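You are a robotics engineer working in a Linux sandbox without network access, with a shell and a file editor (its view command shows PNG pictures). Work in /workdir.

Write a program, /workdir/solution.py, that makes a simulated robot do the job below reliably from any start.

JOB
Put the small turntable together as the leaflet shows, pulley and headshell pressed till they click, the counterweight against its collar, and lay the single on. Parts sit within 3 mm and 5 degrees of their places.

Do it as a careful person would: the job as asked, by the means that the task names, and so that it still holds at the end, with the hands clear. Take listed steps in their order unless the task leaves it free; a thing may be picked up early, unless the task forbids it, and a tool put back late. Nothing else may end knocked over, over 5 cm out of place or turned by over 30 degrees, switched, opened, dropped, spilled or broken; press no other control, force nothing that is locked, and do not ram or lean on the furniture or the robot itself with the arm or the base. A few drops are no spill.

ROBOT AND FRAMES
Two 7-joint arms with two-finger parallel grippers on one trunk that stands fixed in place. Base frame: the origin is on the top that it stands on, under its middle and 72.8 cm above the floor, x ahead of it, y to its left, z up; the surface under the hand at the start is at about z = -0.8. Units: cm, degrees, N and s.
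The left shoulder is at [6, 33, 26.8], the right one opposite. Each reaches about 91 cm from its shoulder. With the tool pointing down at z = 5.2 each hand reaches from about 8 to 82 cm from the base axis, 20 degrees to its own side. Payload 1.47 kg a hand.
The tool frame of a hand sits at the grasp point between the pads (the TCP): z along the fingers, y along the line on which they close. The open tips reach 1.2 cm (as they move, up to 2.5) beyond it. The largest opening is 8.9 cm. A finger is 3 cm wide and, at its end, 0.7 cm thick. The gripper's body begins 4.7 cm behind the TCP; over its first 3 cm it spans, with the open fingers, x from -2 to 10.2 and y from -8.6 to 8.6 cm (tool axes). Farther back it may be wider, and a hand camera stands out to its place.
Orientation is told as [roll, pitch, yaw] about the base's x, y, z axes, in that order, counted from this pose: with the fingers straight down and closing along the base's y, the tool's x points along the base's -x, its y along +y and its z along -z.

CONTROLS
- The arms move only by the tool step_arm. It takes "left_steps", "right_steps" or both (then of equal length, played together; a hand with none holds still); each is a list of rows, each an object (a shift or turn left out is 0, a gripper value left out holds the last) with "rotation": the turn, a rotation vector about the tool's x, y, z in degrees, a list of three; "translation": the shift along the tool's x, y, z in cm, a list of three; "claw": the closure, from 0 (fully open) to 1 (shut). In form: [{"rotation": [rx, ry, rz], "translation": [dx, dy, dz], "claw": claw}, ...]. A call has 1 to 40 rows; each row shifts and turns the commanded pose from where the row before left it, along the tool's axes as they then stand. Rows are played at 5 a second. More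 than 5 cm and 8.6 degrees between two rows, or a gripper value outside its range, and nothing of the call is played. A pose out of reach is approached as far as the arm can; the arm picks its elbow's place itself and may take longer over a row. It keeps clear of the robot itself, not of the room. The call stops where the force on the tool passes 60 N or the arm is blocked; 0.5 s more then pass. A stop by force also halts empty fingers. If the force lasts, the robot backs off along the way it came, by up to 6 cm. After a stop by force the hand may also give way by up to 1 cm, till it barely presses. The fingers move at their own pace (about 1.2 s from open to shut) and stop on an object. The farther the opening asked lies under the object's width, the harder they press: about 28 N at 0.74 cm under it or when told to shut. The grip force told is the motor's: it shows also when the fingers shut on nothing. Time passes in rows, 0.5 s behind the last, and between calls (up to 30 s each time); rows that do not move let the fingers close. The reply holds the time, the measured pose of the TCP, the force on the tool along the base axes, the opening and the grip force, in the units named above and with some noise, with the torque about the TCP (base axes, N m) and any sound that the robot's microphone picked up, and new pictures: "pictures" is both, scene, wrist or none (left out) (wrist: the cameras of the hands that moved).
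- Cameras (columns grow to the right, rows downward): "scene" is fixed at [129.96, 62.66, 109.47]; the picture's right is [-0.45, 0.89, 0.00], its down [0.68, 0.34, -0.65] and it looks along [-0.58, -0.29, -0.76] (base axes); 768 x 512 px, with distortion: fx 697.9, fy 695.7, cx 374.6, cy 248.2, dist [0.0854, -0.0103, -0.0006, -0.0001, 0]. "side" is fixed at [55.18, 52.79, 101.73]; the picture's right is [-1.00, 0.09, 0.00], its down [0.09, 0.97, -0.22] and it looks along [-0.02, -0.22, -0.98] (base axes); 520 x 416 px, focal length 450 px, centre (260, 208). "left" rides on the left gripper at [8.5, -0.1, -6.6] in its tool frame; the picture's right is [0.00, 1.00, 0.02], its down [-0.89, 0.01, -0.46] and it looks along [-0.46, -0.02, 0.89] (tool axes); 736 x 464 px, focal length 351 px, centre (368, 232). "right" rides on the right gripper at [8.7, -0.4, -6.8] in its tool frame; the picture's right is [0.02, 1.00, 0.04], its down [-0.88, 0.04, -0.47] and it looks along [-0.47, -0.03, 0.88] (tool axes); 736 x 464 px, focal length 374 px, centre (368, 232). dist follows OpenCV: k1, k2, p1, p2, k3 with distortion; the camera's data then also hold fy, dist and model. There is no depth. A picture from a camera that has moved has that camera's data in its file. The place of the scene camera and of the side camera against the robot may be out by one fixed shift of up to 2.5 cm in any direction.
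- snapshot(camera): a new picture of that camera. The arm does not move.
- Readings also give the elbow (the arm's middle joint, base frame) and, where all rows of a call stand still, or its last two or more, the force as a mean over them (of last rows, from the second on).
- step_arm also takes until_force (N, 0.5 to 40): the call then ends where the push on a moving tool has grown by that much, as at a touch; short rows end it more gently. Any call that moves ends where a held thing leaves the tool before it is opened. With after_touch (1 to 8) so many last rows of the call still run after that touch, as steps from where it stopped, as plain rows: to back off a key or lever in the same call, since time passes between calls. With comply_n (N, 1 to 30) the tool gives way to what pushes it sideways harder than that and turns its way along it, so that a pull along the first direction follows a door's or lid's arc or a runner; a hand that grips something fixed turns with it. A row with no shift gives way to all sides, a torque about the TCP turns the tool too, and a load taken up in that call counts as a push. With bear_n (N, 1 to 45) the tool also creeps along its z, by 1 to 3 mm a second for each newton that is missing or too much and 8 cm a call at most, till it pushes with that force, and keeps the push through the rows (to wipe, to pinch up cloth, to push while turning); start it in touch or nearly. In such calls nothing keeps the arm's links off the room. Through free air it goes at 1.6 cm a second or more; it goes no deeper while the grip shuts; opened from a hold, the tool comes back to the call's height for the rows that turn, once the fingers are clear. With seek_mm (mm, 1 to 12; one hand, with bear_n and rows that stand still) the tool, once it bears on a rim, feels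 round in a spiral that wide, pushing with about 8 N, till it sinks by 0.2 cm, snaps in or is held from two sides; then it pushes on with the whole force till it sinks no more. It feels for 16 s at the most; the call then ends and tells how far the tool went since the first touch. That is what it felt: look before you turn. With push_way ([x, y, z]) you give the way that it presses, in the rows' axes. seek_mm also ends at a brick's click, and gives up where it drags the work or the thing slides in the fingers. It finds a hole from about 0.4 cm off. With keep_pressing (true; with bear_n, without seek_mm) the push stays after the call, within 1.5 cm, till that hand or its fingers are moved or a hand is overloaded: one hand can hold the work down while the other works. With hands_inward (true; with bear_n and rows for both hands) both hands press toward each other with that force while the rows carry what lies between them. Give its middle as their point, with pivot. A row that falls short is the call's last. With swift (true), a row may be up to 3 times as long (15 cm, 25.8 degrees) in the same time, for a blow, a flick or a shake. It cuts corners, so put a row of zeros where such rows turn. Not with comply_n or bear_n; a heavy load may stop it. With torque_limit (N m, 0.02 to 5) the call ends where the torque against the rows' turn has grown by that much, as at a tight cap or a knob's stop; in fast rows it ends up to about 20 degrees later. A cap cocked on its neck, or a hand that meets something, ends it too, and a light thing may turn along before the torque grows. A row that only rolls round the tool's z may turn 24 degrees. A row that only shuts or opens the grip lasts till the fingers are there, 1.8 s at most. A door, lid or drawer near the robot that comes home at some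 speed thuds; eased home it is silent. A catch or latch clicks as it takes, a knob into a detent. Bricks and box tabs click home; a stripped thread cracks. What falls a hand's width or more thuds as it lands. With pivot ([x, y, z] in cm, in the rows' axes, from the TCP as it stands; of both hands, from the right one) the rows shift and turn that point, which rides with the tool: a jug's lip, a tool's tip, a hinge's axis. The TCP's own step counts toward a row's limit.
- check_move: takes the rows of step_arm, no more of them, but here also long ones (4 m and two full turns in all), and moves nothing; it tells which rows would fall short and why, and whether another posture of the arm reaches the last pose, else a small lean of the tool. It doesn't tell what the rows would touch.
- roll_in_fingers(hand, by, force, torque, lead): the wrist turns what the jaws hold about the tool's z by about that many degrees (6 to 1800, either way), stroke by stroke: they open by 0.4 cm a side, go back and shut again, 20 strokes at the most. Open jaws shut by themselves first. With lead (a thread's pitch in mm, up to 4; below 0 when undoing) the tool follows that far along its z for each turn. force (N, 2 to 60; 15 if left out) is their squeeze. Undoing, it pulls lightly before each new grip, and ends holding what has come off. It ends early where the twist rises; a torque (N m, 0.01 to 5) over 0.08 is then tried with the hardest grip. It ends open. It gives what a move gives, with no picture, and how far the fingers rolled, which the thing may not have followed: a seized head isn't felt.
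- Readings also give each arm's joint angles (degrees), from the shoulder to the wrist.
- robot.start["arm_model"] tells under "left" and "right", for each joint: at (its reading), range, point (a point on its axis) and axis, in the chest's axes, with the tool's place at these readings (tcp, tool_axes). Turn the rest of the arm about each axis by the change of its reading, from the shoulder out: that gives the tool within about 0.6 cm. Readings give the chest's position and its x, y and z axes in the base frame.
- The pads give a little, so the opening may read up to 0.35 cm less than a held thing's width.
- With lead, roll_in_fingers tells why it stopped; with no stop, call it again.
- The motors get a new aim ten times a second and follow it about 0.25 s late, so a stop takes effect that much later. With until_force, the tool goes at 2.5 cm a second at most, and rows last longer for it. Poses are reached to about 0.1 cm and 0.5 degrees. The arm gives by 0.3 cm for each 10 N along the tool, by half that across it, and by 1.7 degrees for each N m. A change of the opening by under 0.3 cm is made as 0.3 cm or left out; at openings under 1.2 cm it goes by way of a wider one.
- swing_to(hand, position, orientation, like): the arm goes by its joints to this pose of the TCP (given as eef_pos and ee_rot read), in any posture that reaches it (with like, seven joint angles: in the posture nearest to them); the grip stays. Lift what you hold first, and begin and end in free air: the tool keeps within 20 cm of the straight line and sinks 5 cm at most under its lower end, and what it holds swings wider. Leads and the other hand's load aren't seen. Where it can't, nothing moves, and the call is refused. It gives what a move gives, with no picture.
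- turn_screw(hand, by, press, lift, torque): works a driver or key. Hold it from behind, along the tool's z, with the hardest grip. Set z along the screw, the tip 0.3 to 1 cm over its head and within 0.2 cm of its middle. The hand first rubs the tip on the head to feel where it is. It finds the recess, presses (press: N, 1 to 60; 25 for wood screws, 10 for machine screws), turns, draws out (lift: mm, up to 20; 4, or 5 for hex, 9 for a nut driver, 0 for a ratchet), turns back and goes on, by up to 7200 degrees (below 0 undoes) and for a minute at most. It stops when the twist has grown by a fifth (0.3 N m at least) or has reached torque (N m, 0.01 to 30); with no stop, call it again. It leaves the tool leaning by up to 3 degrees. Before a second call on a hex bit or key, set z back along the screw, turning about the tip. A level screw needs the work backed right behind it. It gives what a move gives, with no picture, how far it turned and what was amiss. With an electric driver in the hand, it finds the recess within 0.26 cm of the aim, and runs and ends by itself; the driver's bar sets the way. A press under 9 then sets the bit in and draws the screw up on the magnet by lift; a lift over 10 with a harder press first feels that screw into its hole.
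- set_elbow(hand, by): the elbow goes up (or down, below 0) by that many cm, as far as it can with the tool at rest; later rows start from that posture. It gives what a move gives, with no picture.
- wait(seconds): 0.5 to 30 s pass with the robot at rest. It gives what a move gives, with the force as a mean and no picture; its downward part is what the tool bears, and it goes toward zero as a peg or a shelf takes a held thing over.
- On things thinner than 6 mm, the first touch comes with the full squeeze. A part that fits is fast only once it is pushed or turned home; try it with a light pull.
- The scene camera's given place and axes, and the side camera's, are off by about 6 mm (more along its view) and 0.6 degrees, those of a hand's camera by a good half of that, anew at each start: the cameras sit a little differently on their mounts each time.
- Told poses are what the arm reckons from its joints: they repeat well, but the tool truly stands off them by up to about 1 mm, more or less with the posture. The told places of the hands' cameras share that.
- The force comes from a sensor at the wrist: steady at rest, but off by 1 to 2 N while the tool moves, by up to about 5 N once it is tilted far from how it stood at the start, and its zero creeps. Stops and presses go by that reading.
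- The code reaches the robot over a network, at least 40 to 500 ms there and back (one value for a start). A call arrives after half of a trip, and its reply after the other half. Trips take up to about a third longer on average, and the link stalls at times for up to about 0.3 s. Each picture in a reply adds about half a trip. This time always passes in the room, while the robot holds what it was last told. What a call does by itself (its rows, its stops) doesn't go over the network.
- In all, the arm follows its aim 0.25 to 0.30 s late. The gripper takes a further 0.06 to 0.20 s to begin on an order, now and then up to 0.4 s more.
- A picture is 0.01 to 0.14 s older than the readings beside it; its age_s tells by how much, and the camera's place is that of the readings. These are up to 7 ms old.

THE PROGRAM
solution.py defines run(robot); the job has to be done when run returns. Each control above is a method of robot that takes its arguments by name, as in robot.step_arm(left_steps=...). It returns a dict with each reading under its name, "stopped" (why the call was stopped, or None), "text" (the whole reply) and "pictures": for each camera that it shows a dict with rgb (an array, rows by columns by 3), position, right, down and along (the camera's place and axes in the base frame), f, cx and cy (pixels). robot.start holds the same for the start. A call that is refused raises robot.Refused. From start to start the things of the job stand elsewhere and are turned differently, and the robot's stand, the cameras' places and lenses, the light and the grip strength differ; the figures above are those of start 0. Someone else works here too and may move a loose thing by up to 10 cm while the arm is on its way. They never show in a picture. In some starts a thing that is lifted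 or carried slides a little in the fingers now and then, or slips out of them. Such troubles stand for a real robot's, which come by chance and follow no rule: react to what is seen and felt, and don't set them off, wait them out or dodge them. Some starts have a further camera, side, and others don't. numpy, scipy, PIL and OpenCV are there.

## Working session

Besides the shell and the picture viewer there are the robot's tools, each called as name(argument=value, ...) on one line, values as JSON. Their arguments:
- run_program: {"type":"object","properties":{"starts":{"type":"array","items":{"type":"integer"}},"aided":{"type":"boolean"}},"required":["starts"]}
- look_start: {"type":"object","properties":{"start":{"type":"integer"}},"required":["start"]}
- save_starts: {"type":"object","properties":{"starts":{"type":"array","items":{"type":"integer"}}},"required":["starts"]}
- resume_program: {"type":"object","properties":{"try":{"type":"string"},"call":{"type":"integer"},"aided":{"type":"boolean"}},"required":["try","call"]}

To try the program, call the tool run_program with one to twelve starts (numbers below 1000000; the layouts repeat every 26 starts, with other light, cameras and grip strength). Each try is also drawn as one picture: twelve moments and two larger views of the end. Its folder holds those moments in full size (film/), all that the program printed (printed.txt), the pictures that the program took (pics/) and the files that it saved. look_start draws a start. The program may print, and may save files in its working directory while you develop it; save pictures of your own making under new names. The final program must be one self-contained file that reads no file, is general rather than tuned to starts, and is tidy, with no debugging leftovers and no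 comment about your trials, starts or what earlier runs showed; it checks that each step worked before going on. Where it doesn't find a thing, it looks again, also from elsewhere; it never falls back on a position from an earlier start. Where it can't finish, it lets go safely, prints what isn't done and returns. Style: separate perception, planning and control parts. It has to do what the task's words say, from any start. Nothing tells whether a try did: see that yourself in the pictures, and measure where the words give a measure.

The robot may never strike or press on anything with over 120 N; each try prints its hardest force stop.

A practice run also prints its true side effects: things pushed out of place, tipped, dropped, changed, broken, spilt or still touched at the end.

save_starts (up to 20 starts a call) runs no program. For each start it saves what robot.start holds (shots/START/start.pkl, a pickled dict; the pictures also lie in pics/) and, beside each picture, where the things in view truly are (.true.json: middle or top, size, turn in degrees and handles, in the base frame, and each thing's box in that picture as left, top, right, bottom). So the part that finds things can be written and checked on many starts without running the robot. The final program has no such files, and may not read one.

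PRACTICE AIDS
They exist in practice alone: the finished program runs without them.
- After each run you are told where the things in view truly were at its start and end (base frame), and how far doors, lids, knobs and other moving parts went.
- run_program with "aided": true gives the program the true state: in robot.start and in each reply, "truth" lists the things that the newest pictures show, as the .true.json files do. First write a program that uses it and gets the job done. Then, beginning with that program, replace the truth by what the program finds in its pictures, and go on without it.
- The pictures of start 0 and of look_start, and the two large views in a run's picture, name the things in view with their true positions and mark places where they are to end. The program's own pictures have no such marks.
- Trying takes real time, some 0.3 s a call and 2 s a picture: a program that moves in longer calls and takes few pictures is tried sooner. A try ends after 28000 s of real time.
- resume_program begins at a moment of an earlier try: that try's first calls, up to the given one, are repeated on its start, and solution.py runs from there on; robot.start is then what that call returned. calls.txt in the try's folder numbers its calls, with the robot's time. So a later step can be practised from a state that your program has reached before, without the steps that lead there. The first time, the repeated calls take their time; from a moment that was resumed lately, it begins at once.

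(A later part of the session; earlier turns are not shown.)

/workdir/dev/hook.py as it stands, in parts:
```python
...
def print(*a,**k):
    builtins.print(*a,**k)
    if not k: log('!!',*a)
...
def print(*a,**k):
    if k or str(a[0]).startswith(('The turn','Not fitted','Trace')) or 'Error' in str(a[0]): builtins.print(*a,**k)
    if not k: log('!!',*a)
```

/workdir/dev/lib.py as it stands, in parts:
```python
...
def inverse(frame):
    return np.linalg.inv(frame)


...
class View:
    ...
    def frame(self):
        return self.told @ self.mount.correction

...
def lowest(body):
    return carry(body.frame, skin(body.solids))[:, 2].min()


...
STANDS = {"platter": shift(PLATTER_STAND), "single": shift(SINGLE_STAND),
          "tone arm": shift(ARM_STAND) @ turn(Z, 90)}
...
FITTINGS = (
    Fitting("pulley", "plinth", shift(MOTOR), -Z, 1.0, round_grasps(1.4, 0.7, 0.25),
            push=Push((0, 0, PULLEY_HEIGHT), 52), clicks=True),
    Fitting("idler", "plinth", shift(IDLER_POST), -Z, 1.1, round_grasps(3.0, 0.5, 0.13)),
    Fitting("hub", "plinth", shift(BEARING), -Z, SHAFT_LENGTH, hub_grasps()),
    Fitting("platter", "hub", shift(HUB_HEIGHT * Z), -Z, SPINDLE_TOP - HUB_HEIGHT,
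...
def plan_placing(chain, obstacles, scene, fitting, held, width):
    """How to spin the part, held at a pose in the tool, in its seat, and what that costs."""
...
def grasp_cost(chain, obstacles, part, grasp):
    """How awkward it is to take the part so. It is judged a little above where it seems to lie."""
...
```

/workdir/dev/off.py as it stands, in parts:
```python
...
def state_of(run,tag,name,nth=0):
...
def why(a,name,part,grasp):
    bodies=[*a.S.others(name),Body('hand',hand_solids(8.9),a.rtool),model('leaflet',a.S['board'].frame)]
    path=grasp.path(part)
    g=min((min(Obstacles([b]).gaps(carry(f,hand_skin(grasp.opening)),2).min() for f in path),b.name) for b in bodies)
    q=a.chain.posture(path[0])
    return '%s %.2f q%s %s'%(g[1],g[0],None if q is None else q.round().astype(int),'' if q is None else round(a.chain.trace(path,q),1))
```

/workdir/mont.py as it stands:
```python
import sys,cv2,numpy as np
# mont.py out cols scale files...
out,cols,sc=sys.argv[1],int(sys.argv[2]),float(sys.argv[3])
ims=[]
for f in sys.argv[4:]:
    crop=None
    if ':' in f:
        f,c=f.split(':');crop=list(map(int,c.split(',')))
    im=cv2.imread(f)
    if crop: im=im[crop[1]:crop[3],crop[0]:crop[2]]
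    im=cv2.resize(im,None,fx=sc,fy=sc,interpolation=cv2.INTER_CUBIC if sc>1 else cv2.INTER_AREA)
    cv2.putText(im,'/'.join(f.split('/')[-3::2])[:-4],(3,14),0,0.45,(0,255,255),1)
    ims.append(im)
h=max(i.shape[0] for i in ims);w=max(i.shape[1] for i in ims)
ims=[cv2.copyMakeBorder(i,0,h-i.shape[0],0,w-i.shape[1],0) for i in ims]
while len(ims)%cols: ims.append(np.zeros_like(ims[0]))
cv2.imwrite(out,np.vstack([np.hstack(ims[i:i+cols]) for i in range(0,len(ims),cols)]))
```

```bash
cd /workdir && cat src/40_kinematics.py src/70_cell.py
```

```text
# ======================================================================================
# Planning: postures, clearances, routes and grasps
# ======================================================================================


def tool_pose(position, camera_side, lean=0.0):
    """The tool pointing down, its camera toward a heading and its wrist leaning that way."""
    return shift(position) @ turn(Z, camera_side) @ turn(Y, lean) @ turn(X, 180)


class Chain:
    """One arm's kinematics. Postures keep the elbow up: the third joint stays at zero."""

    ELBOW_UP, ALL = [0, 1, 3, 4, 5, 6], list(range(7))
    LINK_RADIUS = 7.0
    # How far the arm may lean back and turn outward or inward; beyond that the room is not seen.
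    BACKWARD_LEAN, OUTWARD_TURN, INWARD_TURN = 38.0, 55.0, 110.0

    def __init__(self, start, hand):
        arm = start["arm_model"][hand]
        chest = pose(np.transpose(start["chest axes"]), start["chest position"])
        self.readings, self.limits = np.array(arm["at"]), np.array(arm["range"])
        self.points = carry(chest, arm["point"])
        self.axes = unit(np.array(arm["axis"]) @ chest[:3, :3].T)
        self.tool = chest @ pose(np.transpose(arm["tool_axes"]), arm["tcp"])
        self.shoulder = self.points[0]

    def forward(self, joints):
        """The tool's pose, and each joint's point and axis."""
        rotation, offset, points, axes = np.eye(3), np.zeros(3), [], []
        for point, axis, angle in zip(self.points, self.axes, joints - self.readings):
            points.append(rotation @ point + offset)
            axes.append(rotation @ axis)
            rotation = rotation @ rotation_of(axis * angle)
            offset = points[-1] - rotation @ point
        return pose(rotation, offset) @ self.tool, np.array(points), np.array(axes)

    def links(self, joints):
        """The two ends of each link from the elbow to the hand."""
        tool, points, _ = self.forward(joints)
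        corners = [points[3], points[5], points[6], carry(tool, -17 * Z)]
        return list(zip(corners, corners[1:]))

    def body(self, joints):
        return Body("arm", tuple(Rod(a, unit(b - a), (-3, np.linalg.norm(b - a) + 3),
                                     self.LINK_RADIUS, "white") for a, b in self.links(joints)))

    def solve(self, goal, seed, moving=ELBOW_UP):
        """Joints that reach the goal, continued from the seed; None if there are none."""
        joints = np.array(seed, float)
        for _ in range(25):
            tool, points, axes = self.forward(joints)
            twist = cv2.Rodrigues(goal[:3, :3] @ tool[:3, :3].T)[0].ravel()
            error = np.concatenate([goal[:3, 3] - tool[:3, 3], 20 * twist])
            if error @ error < 0.002:
                return joints
            jacobian = np.hstack([np.cross(axes, tool[:3, 3] - points), 20 * axes])[moving]
            step = np.degrees(jacobian @ np.linalg.solve(jacobian.T @ jacobian + np.eye(6), error))
            joints[moving] += step * min(1, 35 / np.abs(step).max())
        return None

    def posture(self, goal):
        """The usual posture for a pose, with the wrist bent the usual way; None if out of reach."""
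        azimuth = heading(goal[:3, 3] - 20 * goal[:3, 2] - self.shoulder) * self.axes[0, 2]
        for forearm in (0, 80, -80):
            seed = np.array([azimuth, 10, 0, 100, forearm, 70, 0])
            tool, _, axes = self.forward(seed)
            side = aligning(goal[:3, 2], tool[:3, 2])[:3, :3] @ goal[:3, 0]
            seed[6] = heading(side @ tool[:3, :3]) * (axes[6] @ tool[:3, 2])
            joints = self.solve(goal, seed)
            if joints is not None:
                joints = wrapped(joints)
                if self.strain(joints) < np.inf and abs(joints[6]) < self.limits[6, 1] - 7:
                    return joints
        return None

    def strain(self, joints):
        """Grows near joint limits and singular postures; infinite where they are too near."""
        room = np.minimum(joints - self.limits[:, 0], self.limits[:, 1] - joints)
        inward = joints[0] + joints[2]
        room[0] = min(self.OUTWARD_TURN + inward, self.INWARD_TURN - inward)
        room[1] = self.BACKWARD_LEAN + joints[1] * max(toward(joints[0])[0], 0.6)
        elbow, wrist = joints[3], joints[5]
        if room.min() < 2 or elbow < 30 or wrist < 8:
            return np.inf
        shortfalls = np.r_[1 - room / (20, 20, 20, 15, 50, 40, 35), 2 - elbow / 28,
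                           1.3 - wrist / 27]
        return 2 * (np.maximum(shortfalls, 0) ** 2).sum()

    def trace(self, poses, joints):
        """The worst strain on the way through the poses, from the given joints on."""
        worst = 0.0
        for goal in poses:
            joints = self.solve(goal, joints)
            worst = np.inf if joints is None else max(worst, self.strain(joints))
            if worst == np.inf:
                break
        return worst

    def steady_stretch(self, poses, joints):
        """How many poses the arm passes, moving all joints as it likes, till its elbow sways."""
        limit = max(22, abs(joints[2]) + 10)
        for count, goal in enumerate(poses, 1):
            joints = self.solve(goal, joints, self.ALL)
            if joints is None or abs(joints[2]) > limit:
                return count
        return len(poses)


def hand_skin(opening):
    return skin(hand_solids(round(opening, 1)))


class Obstacles:
    """The solids that the hand and its load have to keep off."""

    def __init__(self, bodies):
        placed = [(solid, body.frame @ solid.frame) for body in bodies for solid in body.solids
                  if not isinstance(solid, Spot)]
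        self.solids = [(solid, inverse(frame)) for solid, frame in placed]
        self.centres = np.array([frame[:3, 3] for _, frame in placed])
        self.extents = np.array([np.abs(frame[:3, :3]) @ solid.half for solid, frame in placed])

    def gaps(self, points, enough):
        """The distance from the points to each solid, cut off at enough."""
        low, high = points.min(0) - enough, points.max(0) + enough
        near = np.all((self.centres + self.extents > low) & (self.centres - self.extents < high), 1)
        gaps = np.full(len(self.solids), float(enough))
        for index in np.flatnonzero(near):
            solid, unframe = self.solids[index]
            gaps[index] = min(enough, solid.distance(carry(unframe, points)).min())
        return gaps

    def crowding(self, points, poses):
        """Grows as points that ride through the poses come near things; infinite if they touch."""
        gaps = np.min([self.gaps(carry(frame, points), 0.8) for frame in poses], axis=0)
        return np.inf if gaps.min() < 0.03 else 3 * ((1 - gaps / 0.8) ** 2).sum()


def spaced(corners, pace, spin):
    """Poses along the corners that speed up and slow down, at most pace and spin apart."""
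    lengths = [max(np.divide(separation(a, b), (pace, spin))) + 1e-9
               for a, b in zip(corners, corners[1:])]
    marks = np.r_[0, np.cumsum(lengths)]
    speeds = np.array([1 / 3])
    while speeds.sum() < marks[-1]:
        ramp = np.arange(1, len(speeds) + 2) / 3
        speeds = np.minimum(1, np.minimum(ramp, ramp[::-1]))
    places = np.interp(np.cumsum(speeds) / speeds.sum() * marks[-1], marks, range(len(corners)))
    legs = np.minimum(places.astype(int), len(corners) - 2)
    return [between(corners[leg], corners[leg + 1], at - leg) for leg, at in zip(legs, places)]


def sweeps(chain, start, goal):
    """Ways between two poses: straight with a short or long turn, and along the joints' arcs."""
    _, _, z, w = Rotation.from_matrix((goal @ inverse(start))[:3, :3]).as_quat()
    short = wrapped(2 * heading((w, z)))
    tilted = turn(Z, -short, goal[:3, 3]) @ goal
    for angle in (short, short - 360 * np.sign(short)):
        distance, tilt = separation(start, tilted)
        shares = np.linspace(0, 1, 2 + int(max(distance / 2.5, (abs(angle) + tilt) / 10)))
        for early in (0, 1, -1):
            poses = []
            for share in shares:
                lead = early * min(share, 1 - share)
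                frame = turn(Z, (share + lead) * angle) @ between(start, tilted, share - lead)
                poses.append(pose(frame[:3, :3], between(start, goal, share)[:3, 3]))
            yield poses
    ends = [chain.posture(frame) for frame in (start, goal)]
    if all(joints is not None for joints in ends):
        count = 3 + int(np.abs(ends[0] - ends[1]).max() / 3)
        yield [start, *(chain.forward(j)[0] for j in np.linspace(*ends, count)[1:-1]), goal]


def plan_leg(chain, joints, start, goal, riders, obstacles, margin=3.0):
    """Corner poses of a way to the goal, raised till the riding points clear everything."""
    needed = np.min([obstacles.gaps(carry(end, riders), margin) for end in (start, goal)], 0) - 0.1
    best, best_cost = None, np.inf
    for sweep in sweeps(chain, start, goal):
        lowest = min(start[2, 3], goal[2, 3])
        for height in lowest + np.array([0, 2, 4, 7, 10, 14, 19, 25]):
            poses = [shift(max(height - frame[2, 3], 0) * Z) @ frame for frame in sweep]
            if all((obstacles.gaps(carry(f, riders), margin) >= needed).all() for f in poses):
                onward = poses if height > start[2, 3] + 1 else poses[1:]
                strain = chain.trace([*onward, goal], joints)
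                if strain + len(poses) / 10 < best_cost:
                    best, best_cost = [*poses, goal], strain + len(poses) / 10
                if strain < 1.5:
                    return best
    if best is None and margin > 1:
        return plan_leg(chain, joints, start, goal, riders, obstacles, margin / 2)
    return best


def plan_route(chain, joints, start, goal, riders, obstacles):
    """A direct way to the goal or, failing that, one by a pose above and beside either end."""
    route = plan_leg(chain, joints, start, goal, riders, obstacles)
    for offset, end in product(((-12, 0, 10), (0, 12, 10), (12, 0, 10)), (goal, start)):
        via = shift(offset) @ end
        posture = None if route else chain.posture(via)
        if posture is not None and obstacles.gaps(carry(via, riders), 2).min() == 2:
            first = plan_leg(chain, joints, start, via, riders, obstacles)
            second = first and plan_leg(chain, posture, via, goal, riders, obstacles)
            route = second and first + second
    return route


# ======================================================================================
# Control: getting about and keeping track of things
# ======================================================================================


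class Workbench:
    """The left arm, which works, the right one, which watches, and what they know of the scene."""

    # Points on the board to look at, and the wished side and lean of the camera.
    SURVEY = ((-27, 5, 0, -10), (-10, 10, 0, -10), (8, 10, 0, -15), (26, 10, 0, -25),
              (26, 10, 110, 0), (9, 11, 90, 0), (-9, 11, 90, 5), (-27, 9, 70, 0))
    ROUND = ((0, 10), (50, -25), (100, 10))
    CLEAR_HEIGHT, LOOKOUT_HEIGHT, BERTH = 24.0, 41.0, 2.0

    def __init__(self, robot):
        self.robot, self.scene = robot, Scene()
        self.arm, self.lookout = Arm(robot, "left"), Arm(robot, "right")
        self.trunk = [model("mast", pose()),
                      model("pillar", shift(self.arm.chain.shoulder * (1, 1, 0)))]

    @property
    def clicks(self):
        return self.arm.clicks + self.lookout.clicks

    def partner(self, arm):
        return self.arm if arm is self.lookout else self.lookout

    def obstacles(self, *ignored, arm=None, wary=False):
        """What a hand must keep off; if wary, also wherever unseen things may stand."""
        unseen = [model("anything", self.scene["board"].frame)] if wary else []
        other = self.partner(arm)
        hand = other.body().at(other.tool @ shift(self.BERTH * Z))
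        return Obstacles([*self.scene.others(*ignored), hand, other.limbs(), *self.trunk,
                          self.scene.leaflet(), *unseen])

    def travel(self, goal, arm=None, wary=False):
        """Takes a hand, by default the left, through free air to a pose."""
        arm, obstacles = arm or self.arm, self.obstacles(arm=arm, wary=wary)
        need(goal, "no pose is in reach")
        route = plan_route(arm.chain, arm.joints, arm.aim, goal, arm.riders(), obstacles)
        if route is None or arm.stuck:
            arm.rise_to(self.CLEAR_HEIGHT)
            above = self.scene["board"].position + self.CLEAR_HEIGHT * Z
            stage = plan_upright(arm.chain, obstacles, goal, above)
            arm.swing(goal if goal[2, 3] > self.CLEAR_HEIGHT else need(stage, "there is no way on"))
            route = plan_route(arm.chain, arm.joints, arm.aim, goal, arm.riders(), obstacles)
        need(route, "there is no way on")
        while route:
            count = arm.chain.steady_stretch(route, arm.joints)
            arm.move(*route[:count])
            del route[:count]
            room, sway = obstacles.gaps(carry(arm.aim, arm.riders()), 3).min(), abs(arm.joints[2])
            if sway > 15 and room >= min(3, 0.6 + (sway / 30) ** 2):
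                arm.raise_elbow()

    def back_off(self):
        """Draws the empty hand out from among the things and lets whatever moves come to rest."""
        arm = self.arm
        if arm.lost:
            self.scene.last_seen[arm.lost.name], arm.lost = arm.lost.middle, None
        if arm.squeezing and not arm.held:
            arm.tare()
            if arm.opening > 0.1:
                self.set_down()
        if not arm.held and self.obstacles().gaps(carry(arm.tool, arm.riders()), 2).min() < 2:
            arm.feel(shift(4 * unit(0.3 * Z - arm.tool[:3, 2])) @ arm.aim, force=15, pace=0.5)
        self.recall(self.lookout)
        self.robot.wait(seconds=2)

    def set_down(self):
        """Lowers whatever is in the fingers till it touches something, and lets go of it."""
        arm = self.arm
        arm.feel(shift((self.scene["board"].position - arm.aim[:3, 3]) * Z) @ arm.aim,
                 force=3, pace=0.3)
        arm.open_to(arm.opening + 1)

    def view_of(self, point, distance, side, lean):
        arm = self.arm
        self.travel(plan_viewpoint(arm.chain, arm.camera, self.obstacles(wary=True), point,
                                   distance, side, lean), wary=True)
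        if arm.opening < MAX_OPENING - 0.5:
            arm.open_to(MAX_OPENING)
        return arm.look()

    def sweep(self, variation):
        """Views of the whole board; each variation takes them from other places."""
        board, nudge = self.scene["board"].frame, (0, -8, 3)[variation % 3]
        return [self.view_of(carry(board, (x, y + nudge, 0)), 31 + min(variation, 4), side, lean)
                for x, y, side, lean in self.SURVEY]

    def find_work(self, variation):
        """Finds the board in the fixed cameras, then everything on it with the left hand's."""
        scene = self.scene
        if variation % 2 == 0 or "board" not in scene:
            views = [View(self.robot.snapshot(camera=camera)["pictures"][camera], Mount())
                     for camera in self.robot.start["pictures"] if camera != "right"]
            board, score = find_board(views, self.arm.chain.shoulder * Y / 3 + 50 * X, 50)
            need(score > 0.25, "the board is not to be seen")
            scene.put(board)
        self.post_lookout()
        views = self.sweep(variation)
        self.arm.post = self.arm.aim
        scene.put(*find_layout(views, scene["board"].position))
        need("plinth" in scene, "the plinth is not to be seen")
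        review(scene, PARTS, views, scene["board"].position, 48)
        self.post_lookout()
        landmarks = [scene[name] for name in ("board", "plinth", *STANDS) if name in scene]
        calibrate_by_edges([self.watch()], landmarks, np.zeros(6), FAR[2:], scene.others())

    def post_lookout(self):
        """Puts the right hand's camera over the leaflet, facing the plinth."""
        arm, leaflet = self.lookout, self.scene.leaflet()
        goal = plan_lookout(arm.chain, arm.camera, arm.joints, Obstacles([leaflet]),
                            *carry(leaflet.frame, [(-14, -30, 45), (0, -3, 6)]))
        arm.post = need(goal, "the right hand has no place to watch from")
        if separation(arm.aim, goal)[1] > 20:
            arm.rise_to(self.LOOKOUT_HEIGHT)
        arm.swing(goal)

    def recall(self, arm):
        """Brings an empty hand back to its post, if it is away and there is a way."""
        for _ in range(2):
            if separation(arm.aim, arm.post)[0] > 1:
                with suppress(Setback, self.robot.Refused):
                    self.travel(arm.post, arm)
                    arm.open_to(MAX_OPENING)

    @contextmanager
    def plinth_held(self, pusher, way):
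        """The pusher's partner bears on the deck meanwhile and braces it against the push's way.

        A stop of either hand relaxes both, so the pusher must not feel its way during the hold.
        """
        arm = self.partner(pusher)
        goal = plan_steadying(arm.chain, self.obstacles(arm=arm), self.scene["plinth"],
                              pusher.limbs())
        above = need(goal, "the other hand cannot reach the plinth") @ shift(-7 * Z)
        pusher.ease()
        arm.open_to(0)
        try:
            self.travel(above, arm)
            arm.tare()
            need(arm.feel(goal @ shift(0.6 * Z), force=4, pace=0.4), "the deck is not to be felt")
            need(separation(arm.tool, goal)[0] < 1.8, "the other hand met something")
            arm.press(unit(-Z - 0.22 * way), 37, 1)
            yield
        finally:
            pusher.ease()
            if arm.tool[2, 3] < above[2, 3]:
                arm.move(arm.tool, above, pace=1.5)
            self.recall(arm)

    def watch(self):
        """A view from the lookout."""
        return self.lookout.look(self.arm.body(), *([self.arm.load()] if self.arm.held else []))

    def loose(self):
        """What is known but not part of the assembly."""
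        return self.scene.others(*self.scene.assembled)

    def relocate_assembly(self):
        """Looks from the lookout whether board and plinth are in their places, else finds them."""
        views, assembly, board = [self.watch()], self.scene.assembly(), self.scene["board"]
        moved, support = best_fit(board, views, (0.7, 0.7, 0, 0, 0, 1), self.scene.others())
        if support > SURE and separation(moved.frame, board.frame)[0] > 0.35:
            self.scene.put(moved)
        if edge_support(assembly, views, self.loose(), 1.5) < SURE:
            found, support = wide_fit(assembly, views, SLIDING, self.loose())
            if support < LIKELY:
                found = find_plinth(assembly, views, assembly.position, 14, SLIDING) or assembly
            self.scene.move_assembly(found.frame)

    def track_assembly(self, views):
        """Fits the plinth and what it carries to close views."""
        assembly, support = best_fit(self.scene.assembly(), views, (1, 1, 0.2, 0.2, 0.2, 3),
                                     self.loose())
        need(support > LIKELY, "the plinth is not where it was")
        self.scene.move_assembly(assembly.frame)

    def look_around(self, point, variation, distance=28):
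        return [self.view_of(point, distance, side + (0, -40, 40)[variation % 3], lean)
                for side, lean in self.ROUND]

    def search(self, name, variation, close_views=()):
        """Looks for a part round where it was last, then over the whole board."""
        scene = self.scene
        names = [name, *(part for part in PARTS if part not in (name, *scene.assembled))]
        if name in scene.last_seen:
            spot = scene.last_seen[name] * (1, 1, 0)
            spot += floor_under(np.array([spot]), scene.others())[0].clip(-1) * Z
            views = self.look_around(spot, variation, 27 + model(name, pose()).extent)
            if scene["plinth"].distance(np.array([spot]))[0] < 6:
                with suppress(Setback):
                    self.track_assembly(views)
            review(scene, names, [*views, *close_views], spot, 16)
        if name not in scene:
            review(scene, names, self.sweep(variation), scene["board"].position, 48)
        need(name in scene, "it is not to be seen")
```

```bash
cd /workdir && ls runs/065_start480/pics/*.png | xargs -n1 basename | sed -n '42,70p' | tr '\n' ' '; cat dev/off.py; cat dev/resume.py
```

```text
202_left.png 204_left.png 206_left.png 214_left.png 221_right.png 224_left.png 229_left.png 231_left.png 238_left.png 241_left.png 247_right.png 250_left.png 256_left.png 261_left.png 269_left.png 276_right.png 280_left.png 283_left.png 285_left.png 294_left.png 300_right.png 303_left.png 308_left.png 310_left.png 317_left.png 320_left.png 325_right.png 328_left.png 334_left.png import sys;sys.path.insert(0,'/workdir/dev')
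from lib import *
import pickle,json,glob,time
from viz import overlay,fit_dims
from rect import tile,rect
exec(open('/workdir/dev/dbg.py').read().split('VIEWLOG=[]')[0])
STARTS=sorted(int(p.split('/')[-2]) for p in glob.glob('/workdir/shots/*/start.pkl'))
def truth(s):
    T={}
    for f in glob.glob(f'/workdir/shots/{s}/pics/*.true.json'):
        for t in json.load(open(f))['things']: T[t['name']]=t
    return T
def load(s):
    return pickle.load(open(f'/workdir/shots/{s}/start.pkl','rb')),from_truth(truth(s).values())
def views_of(run,mount=None):
    f=glob.glob(f'/workdir/runs/{run}*/log.pkl')[0];V,extra=pickle.load(open(f,'rb'));out=[]
    for p,c,fs in V:
        m=mount or Mount()
        if not mount: m.correction=c
        if not isinstance(p['rgb'],np.ndarray) or p['rgb'].ndim<3: p['rgb']=cv2.imdecode(np.asarray(p['rgb']),1)
        out.append(View(p,m,[Body(n,hand_solids(o)[:k],fr) if n in('fingers','hand') else model(n,fr) for n,fr,o,k in fs]))
    return out,extra
SURVEYS=(0,27,2,3,31,6,58,7,8,9,11,38)
def survey_of(s):
    m=Mount();raw,_=pickle.load(open(f'/workdir/runs/009_start{s}/log.pkl','rb'))
    V=[View({**p,'rgb':cv2.imdecode(p['rgb'],1)},m,[Body(n,hand_solids(o)[:k],fr) for n,fr,o,k in fs]) for p,c,fs in raw[-9:-1]]
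    m.correction,bs=pickle.load(open('/workdir/dev/survey.pkl','rb'))[s];S=Scene();S.put(*[model(*b) for b in bs])
    m.deck=np.median(hues(np.concatenate([main_colours(S["plinth"],v) for v in V])),0);return V,S
def state_of(run,tag,name,nth=0):
    V,ST=views_of(run);st=[s for s in ST if s[1].startswith(tag) and s[2]==name][nth]
    S=Scene();S.put(*[model(n,f) for n,f in st[3] if n!='table']);S.assembled=st[4]
    start=pickle.load(open('/workdir/shots/0/start.pkl','rb'))
    class A: pass
    a=A();a.n=st[0];a.held=st[5] and model(*st[5]);a.aim,a.tool,a.corr,a.deck,a.rcorr,a.rtool=st[6:12]
    a.chain=Chain(start,'left');a.rchain=Chain(start,'right');a.V=V;a.S=S
    a.obst=lambda *ig:Obstacles([model('mast',pose()),model('pillar',shift((6,33,0))),*S.others(*ig),Body('hand',hand_solids(8.9),a.rtool),model('leaflet',S['board'].frame)])
    return a
def why(a,name,part,grasp):
    bodies=[*a.S.others(name),Body('hand',hand_solids(8.9),a.rtool),model('leaflet',a.S['board'].frame)]
    path=grasp.path(part)
    g=min((min(Obstacles([b]).gaps(carry(f,hand_skin(grasp.opening)),2).min() for f in path),b.name) for b in bodies)
    q=a.chain.posture(path[0])
    return '%s %.2f q%s %s'%(g[1],g[0],None if q is None else q.round().astype(int),'' if q is None else round(a.chain.trace(path,q),1))
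def resumed(robot):
    robot.start={**robot.wait(seconds=0.5),'arm_model':AM,'pictures':{h:robot.snapshot(camera=h)['pictures'][h] for h in('left','right')}}
    b=Workbench(robot);A=np.array
    b.scene.put(*[model(n,A(f)) for n,f in ST[3] if n!='table']);b.scene.assembled=ST[4]
    if ST[5]: b.arm.held,b.arm.held_width=model(ST[5][0],A(ST[5][1])),b.arm.opening
    b.arm.aim=A(ST[6]);b.arm.mount.correction=A(ST[8]);b.arm.mount.deck=A(ST[9]);b.lookout.mount.correction=A(ST[10])
    b.arm.post=plan_viewpoint(b.arm.chain,b.arm.camera,b.obstacles(wary=True),carry(b.scene['board'].frame,(-27,9,0)),31,70,0)
    b.scene.last_seen.update(globals().get('LAST',{}))
    return b
def run(robot):
    j=Job(resumed(robot))
    for s in j.steps: s.earlier_clicks=-1 if s.name in j.scene.assembled else 0
    j.assemble()
```

```bash
cd /workdir; python3 mont.py /tmp/m.png 2 0.9 runs/065_start480/pics/{214,224,229,238,241,250}_left.png
```

```text
(no output)
```

View /tmp/m.png

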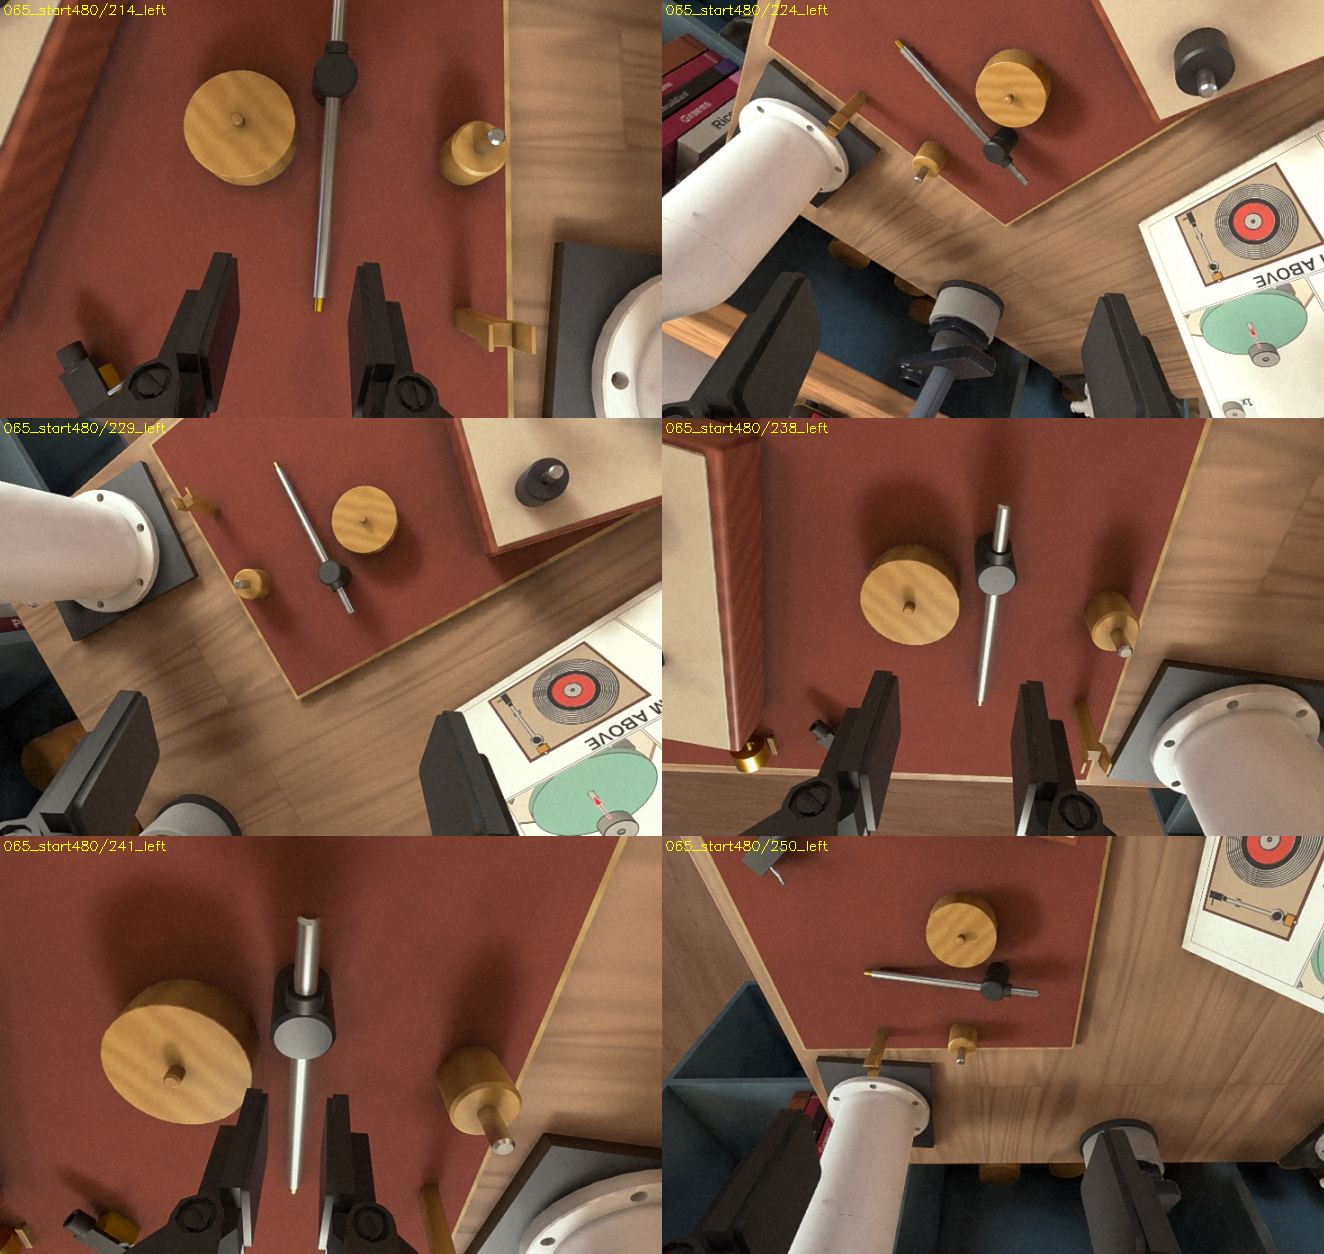

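```bash
cd /workdir && cat src/12_models.py; sed -n 1,70p src/42_views.py
```

```text
ORIGIN = np.zeros(3)

# Seats in the plinth's frame, whose origin lies under its middle.
DECK = 4.2
FEET = np.array(list(product((-11, 11), (-7.5, 7.5), [0])))
BEARING = np.array([-3.5, 0.0, 5.6])
IDLER_POST = np.array([-6.91, -2.39, 5.9])
MOTOR = np.array([-8.77, -3.69, 5.6])
ARM_POST = np.array([9.5, 6.2, 6.8])
ARM_REST = np.array([9.5, -2.8, 0.0])

# The tone arm's frame: origin under its pivot, x along the tube toward the headshell.
TUBE = np.array([0.0, 0.0, 2.4])
COLLAR_FACE, STUB_END, TUBE_END, PLUG_END = -1.6, -4.0, 11.2, 12.0

# The hub's frame has its origin under its disc; the headshell's lies in its socket's mouth.
HUB_HEIGHT, SHAFT_LENGTH, SPINDLE_TOP = 1.6, 1.5, 3.7
PLATTER_HEIGHT, PULLEY_HEIGHT = 1.0, 1.4
HEADSHELL_FOOT, HEADSHELL_NOSE = -1.25, 4.16
FINGER_LIFT = np.array([(3.0, 0.75, 0.22), (3.0, 1.5, 0.38), (3.0, 2.1, 0.8)])

# Holders in the board's frame, whose origin lies in the middle of its top.
BOARD_HALF, BOARD_HEIGHT = np.array([39.0, 15.0]), 0.9
PLATTER_STAND = np.array([-24.2, -3.8, 2.2])
SINGLE_STAND = np.array([25.8, -3.8, 2.5])
ARM_STAND = np.array([-36.2, -2.9, 2.6])
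HUB_STAND = np.array([20.45, 11.2, 1.6])
CRADLE = np.array([-10.9, 11.2, 0.0])
STAND_RADIUS = 3.0


def post(top, radius, paint, foot=DECK, **options):
    return Rod(top, Z, (foot - top[2], 0), radius, paint, **options)


SOLIDS = {
    "plinth": (
        Block((-13, -9.5, 4.1), (13, 9.5, DECK), "cream"),
        Block((-13.5, -10, 0), (13.5, 10, 4.1), "wood", traced=False),
        post(BEARING, 0.9, "brass"),
        Spot(BEARING, Z, 0.43, "hole"),
        post(IDLER_POST, 0.6, "steel"),
        Rod(IDLER_POST, Z, (-0.2, 1.1), 0.25, "steel", 0.12),
        post(MOTOR, 1.0, "black"),
        Rod(MOTOR, Z, (-0.2, 1.0), 0.2, "steel", 0.1),
        post(ARM_POST, 1.4, "black", DECK - 0.15, bevel=0.15),
        Rod(ARM_POST, Z, (-0.2, 1.9), 0.4, "steel", 0.15),
        Block(ARM_REST + (-0.5, -0.5, DECK), ARM_REST + (0.5, 0.5, 8.2), "black"),
        Block(ARM_REST + (-0.9, -0.5, 8.0), ARM_REST + (0.9, 0.5, 9.8), "black", traced=False),
    ),
    "pulley": (
        Rod(ORIGIN, Z, (0, PULLEY_HEIGHT), 0.7, "brass", 0.1),
        Spot(ORIGIN, -Z, 0.25, "hole"),
    ),
    "idler": (
        Rod(ORIGIN, Z, (0, 1.0), 1.5, "black", 0.08),
        Spot(Z, Z, 0.8, "white"),
        Spot(Z, Z, 0.26, "hole"),
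    ),
    "hub": (
        Rod(ORIGIN, Z, (0, HUB_HEIGHT), 2.6, "steel", 0.08),
        Rod(ORIGIN, Z, (1.3, SPINDLE_TOP), 0.35, "steel", 0.2),
        Rod(ORIGIN, Z, (-SHAFT_LENGTH, 0.2), 0.4, "steel", 0.1),
    ),
    "platter": (
        Rod(ORIGIN, Z, (0, PLATTER_HEIGHT), 7.5, "teal", 0.08),
        Spot(PLATTER_HEIGHT * Z, Z, 0.38, "hole"),
    ),
    "tone arm": (
        Rod(ORIGIN, Z, (0, 3.0), 1.1, "black", 0.1),
        Rod(TUBE, X, (0, TUBE_END), 0.4, "steel"),
        Rod(TUBE, X, (TUBE_END - 0.2, PLUG_END), 0.25, "brass", 0.1),
        Rod(TUBE, X, (COLLAR_FACE, 0), 0.6, "black"),
        Rod(TUBE, X, (STUB_END, 0), 0.35, "steel", 0.1),
    ),
    "counterweight": (
        Rod(ORIGIN, Z, (-0.8, 0.8), 1.2, "brass", 0.08),
        Spot(0.8 * Z, Z, 0.39, "hole"),
        Spot(-0.8 * Z, -Z, 0.39, "hole"),
    ),
    "headshell": (
        Block((1.0, -0.79, 0.07), (HEADSHELL_NOSE, 0.79, 0.33), "black"),
        Block((1.68, -0.7, HEADSHELL_FOOT), (3.88, 0.7, 0.07), "yellow", 0.05),
        Rod(ORIGIN, X, (0, 1.2), 0.55, "black"),
        *(Rod(a, unit(b - a), (0, 0.77), 0.11, "steel")
          for a, b in zip(FINGER_LIFT, FINGER_LIFT[1:])),
    ),
    "adaptor": (
        Rod(ORIGIN, Z, (0, 1.4), 1.85, "steel", 0.08),
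        Spot(1.4 * Z, Z, 0.39, "hole"),
    ),
    "single": (
        Rod(ORIGIN, Z, (0, 0.18), 8.75, "black"),
        Spot(0.18 * Z, Z, 4.33, "orange"),
        Spot(0.18 * Z, Z, 1.9, "hole"),
    ),
    "board": (
        Block((*-BOARD_HALF + 0.4, -0.05), (*BOARD_HALF - 0.4, 0), "red"),
        Block((*-BOARD_HALF, -BOARD_HEIGHT), (*BOARD_HALF, -0.06), "wood", traced=False),
        post(PLATTER_STAND, STAND_RADIUS, "wood", 0, traced=False),
        Rod(PLATTER_STAND, Z, (0, 0.8), 0.3, "wood", traced=False),
        post(SINGLE_STAND, STAND_RADIUS, "wood", 0, traced=False),
        Rod(SINGLE_STAND, Z, (0, 0.6), 1.8, "wood"),
        post(ARM_STAND, 1.4, "wood", 0),
        Rod(ARM_STAND, Z, (0, 1.9), 0.4, "wood", traced=False),
        Block(ARM_STAND + (-0.9, 8.3, -2.6), ARM_STAND + (0.9, 9.3, 3.0), "wood", traced=False),
        post(HUB_STAND, 1.3, "wood", 0),
        Block(CRADLE + (-1.5, -1.1, 0), CRADLE + (-1.1, 1.1, 0.55), "wood"),
        Block(CRADLE + (1.1, -1.1, 0), CRADLE + (1.5, 1.1, 0.55), "wood"),
    ),
    "table": (Block((-52, -19, -5), (52, 28, -BOARD_HEIGHT), "wood", traced=False),),
    "pillar": (Rod(ORIGIN, Z, (-1, 34), 6.5, "white", traced=False),),
    "mast": (Rod(ORIGIN, Z, (-1, 100), 4.0, "black", traced=False),),
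    "anything": (Block((-40, -16, 0), (40, 22, 11), "white", traced=False),),
    "leaflet": (Block((-45, -12, 0), (40, 0, 30), "white", traced=False,
                      frame=shift((0, -17, -BOARD_HEIGHT)) @ turn(X, 24)),
                Block((-45, -45, 0), (40, -29, 26), "white", traced=False)),
}


def model(name, frame):
    return Body(name, SOLIDS[name], frame)


class Scene:
    """What is known of the things: their poses, and which parts are on the plinth."""

    def __init__(self):
        self.bodies, self.last_seen, self.assembled = {}, {}, ["plinth"]

    def __getitem__(self, name):
        return self.bodies[name]

    def __contains__(self, name):
        return name in self.bodies

    def put(self, *bodies):
        for body in bodies:
            self.bodies[body.name], self.last_seen[body.name] = body, body.middle
            if body.name == "board":
                self.put(model("table", body.frame))

    def forget(self, name):
        self.bodies.pop(name, None)

    def others(self, *names):
        return [body for name, body in self.bodies.items() if name not in names]

    def overhang(self):
        """How far the plinth is known to stand out behind the board."""
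        if "plinth" not in self:
            return 0.0
        on_board = inverse(self["board"].frame) @ self["plinth"].frame
        return -BOARD_HALF[1] - carry(on_board, skin(SOLIDS["plinth"]))[:, 1].min()

    def leaflet(self):
        """The zone in which the leaflet may stand: behind both the board and the plinth."""
        return model("leaflet", self["board"].frame @ shift(min(2.5 - self.overhang(), 0) * Y))

    def assembly(self):
        return joined([self[name] for name in self.assembled])

    def move_assembly(self, frame):
        change = frame @ inverse(self["plinth"].frame)
        self.put(*(self[name].at(change @ self[name].frame) for name in self.assembled))


MAX_OPENING = 8.89


def tip_reach(opening):
    """How far the fingertips stand beyond the TCP; they swing on 5.5 cm links."""
    return np.sqrt(5.5 ** 2 - (opening / 2 - 0.9) ** 2) - 3.0


@lru_cache(maxsize=None)
def hand_solids(opening):
    """The fingers (first six), then the knuckles, housing, camera and wrist, in the tool frame."""
    pad, tip = opening / 2, tip_reach(opening)
    knuckle = np.interp(opening, (0, 2.2, 5.3, MAX_OPENING), (5.1, 6.15, 7.5, 8.6))
    knuckle_z = np.interp(opening, (0, 2.2, 5.3, MAX_OPENING), (-4.0, -4.3, -5.1, -6.5))
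    pieces = [((-1.5, pad, tip - 3.9), (1.5, pad + 0.65, tip)),
              ((-1.0, pad + 0.6, tip - 3.9), (1.0, pad + 1.35, tip - 1.15)),
              ((-1.7, pad + 0.3, -5.0), (1.7, pad + 1.8, tip - 3.9)),
              ((-1.5, pad + 1.5, -6.0), (1.5, pad + 3.0, tip - 5.4)),
              ((-1.0, 3.0, -8.0), (1.0, knuckle, knuckle_z))]
    boxes = [(np.multiply(low, (1, side, 1)), np.multiply(high, (1, side, 1)))
             for low, high in pieces for side in (-1, 1)]
    boxes += [((-2.4, -5.15, -15), (3.9, 5.15, -4.7)), ((-5.8, -2.2, -15), (-2.0, 2.2, -7.8)),
              ((6.8, -2.6, -10.5), (12.0, 2.6, -5.6)), ((3.5, -1.0, -13), (8.0, 1.0, -9.0)),
              ((-4.0, -4.0, -30), (4.0, 4.0, -15))]
    return tuple(Block(low, high, "black", traced=False) for low, high in boxes)


def cheapest(options, further_cost):
    """The best option of (cost, option) pairs, or None, and its cost with the further one added."""
    best, best_cost = None, np.inf
    for cost, option in sorted(options, key=lambda pair: pair[0]):
        if cost > best_cost - 0.1:
            break
        cost += further_cost(option)
        if cost < best_cost:
            best, best_cost = option, cost
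    return best, best_cost


def aimed(camera, tool, target, distance, raised=8):
    """The tool shifted till its camera sees the target, some degrees over the picture's middle."""
    return shift(target - carry(tool @ camera @ turn(X, raised), distance * Z)) @ tool


def pose_cost(chain, obstacles, poses, opening):
    """How awkward it is for the hand to pass through the poses."""
    crowding = obstacles.crowding(hand_skin(opening), poses)
    joints = chain.posture(poses[0]) if crowding < np.inf else None
    if joints is None:
        return np.inf
    return crowding + chain.trace(poses, joints) + (joints[6] / 200) ** 2


def plan_viewpoint(chain, camera, obstacles, target, distance, side, lean):
    """A tool pose that looks at the target, as near to the wished side and lean as is easy."""
    outward = np.cross(target - chain.shoulder, Z)
    options = [((swing / 45) ** 2 + (tilt / 30) ** 2,
                aimed(camera, turn(outward, tilt) @ tool_pose(ORIGIN, side + swing, lean),
                      target, distance))
               for swing, tilt in product(range(-180, 180, 30), range(-30, 61, 15))]
    return cheapest(options, lambda tool: 3 * pose_cost(chain, obstacles, [tool], MAX_OPENING))[0]


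def plan_close_look(chain, camera, obstacles, riders, tool, part):
    """A pose, turned like the tool, from which the camera looks past the fingers at the part."""

    def effort(goal):
        joints = chain.posture(goal)
        if joints is None or obstacles.gaps(carry(goal, riders), 2).min() < 2:
            return np.inf
        return chain.strain(joints)

    distance = 15 + min(part.extent, 6)
    options = [(farther / 5 + (19 - raised) / 10,
                aimed(camera, tool, part.middle, distance + farther, raised))
               for farther, raised in product((0, 3, 6, 10), (19, 10, 0))]
    options += [(4 + height / 5, shift(height * Z) @ tool) for height in (5, 8, 12)]
    return cheapest(options, effort)[0]


def plan_lookout(chain, camera, joints, obstacles, eye, target):
    """A tool pose whose camera watches the target from a point, at any roll."""
    facing = shift(eye) @ aligning(Z, target - eye)

    def effort(tool):
        cost = pose_cost(chain, obstacles, [tool], MAX_OPENING)
        return cost if cost == np.inf else cost + np.abs(chain.posture(tool) - joints).sum() / 200

    return cheapest([(0, facing @ turn(Z, roll) @ turn(X, -8) @ inverse(camera))
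                     for roll in range(0, 360, 15)], effort)[0]
```

```bash
cd /workdir && cat > /tmp/a1.py <<'E'
exec(open('/workdir/dev/off.py').read())
a=state_of('065_start480','take','tone arm',1)
f=[x for x in FITTINGS if x.name=='tone arm'][0]
p=a.S['tone arm'];print(p.position,lowest(p),a.S['platter stand'].position if 'platter stand' in a.S else (a.S['board'].frame@STANDS['platter'])[:3,3])
for i,g in enumerate(f.grasps):
    print(i,why(a,'tone arm',p,g),grasp_cost(a.chain,a.obst('tone arm'),p,g),plan_placing(a.chain,a.obst('tone arm'),a.S,f,inverse(g.tool),g.width)[1])
E
python3 /tmp/a1.py; grep -n "#206\|#205\|#181\|#179" runs/065_start480/log.txt | cut -c1-400
```

```text
[27.77 19.75  0.05] -0.16295806058455412 [32.18 23.18  2.18]
0 board -0.53 qNone  inf 0.7136191395684882
1 board -0.48 q[ 31 -27   0 175  -3  29 128] 1.5 inf 0.579933360956456
2 board -0.59 q[ 36 -21   0 169 -15  37 144] 0.3 inf 0.9342823550549111
3 board -0.58 q[ 43 -13   0 161 -21  46 154] 0.5 inf 1.1862095295925563
4 board -0.13 qNone  inf 0.525684039417118
5 board -0.53 qNone  inf 0.5983092616027376
6 board -0.27 qNone  inf 0.45211429623775556
7 board -0.02 qNone  inf 0.8111734748763997
8 board -0.04 q[   0  -23    0  178   69   44 -147] 1.4 6.361977895876199 1.0793946653360134
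9 board -0.55 q[ 34 -24   0 172 -10  33 -44] 0.8 inf 0.8226106662652538
342:  #179 337.0 l step_ 6  p[27.41,31.94,8.91] r[-4.2,40.7,91.9] F[1.2,-0.3,0.0] w3.96 q[-19,-26,-14,171,38,58,-145] 
346:  #181 338.6 l step_ 1  p[27.42,31.94,8.92] r[-4.1,40.7,92.0] F[1.1,-0.4,-0.1] w3.37 q[-19,-26,-14,171,38,58,-145] 
382:  #205 409.4 l step_ 1  p[27.41,23.25,6.62] r[-0.3,0.3,94.7] F[0.4,-0.4,0.0] w1.91 q[26,-31,-2,175,-1,35,-60] 
383:  #206 412.2 l step_ 10 {'until_force': 7} p[27.44,23.24,3.97] r[-0.3,0.3,94.8] F[0.7,0.3,1.0] w1.91 q[26,-22,-2,176,-2,26,-60] stopped in row 10 (left hand): the force on the tool changed by as much as was asked; the commanded pose now lies on the row's line, as far along as the tool got
```

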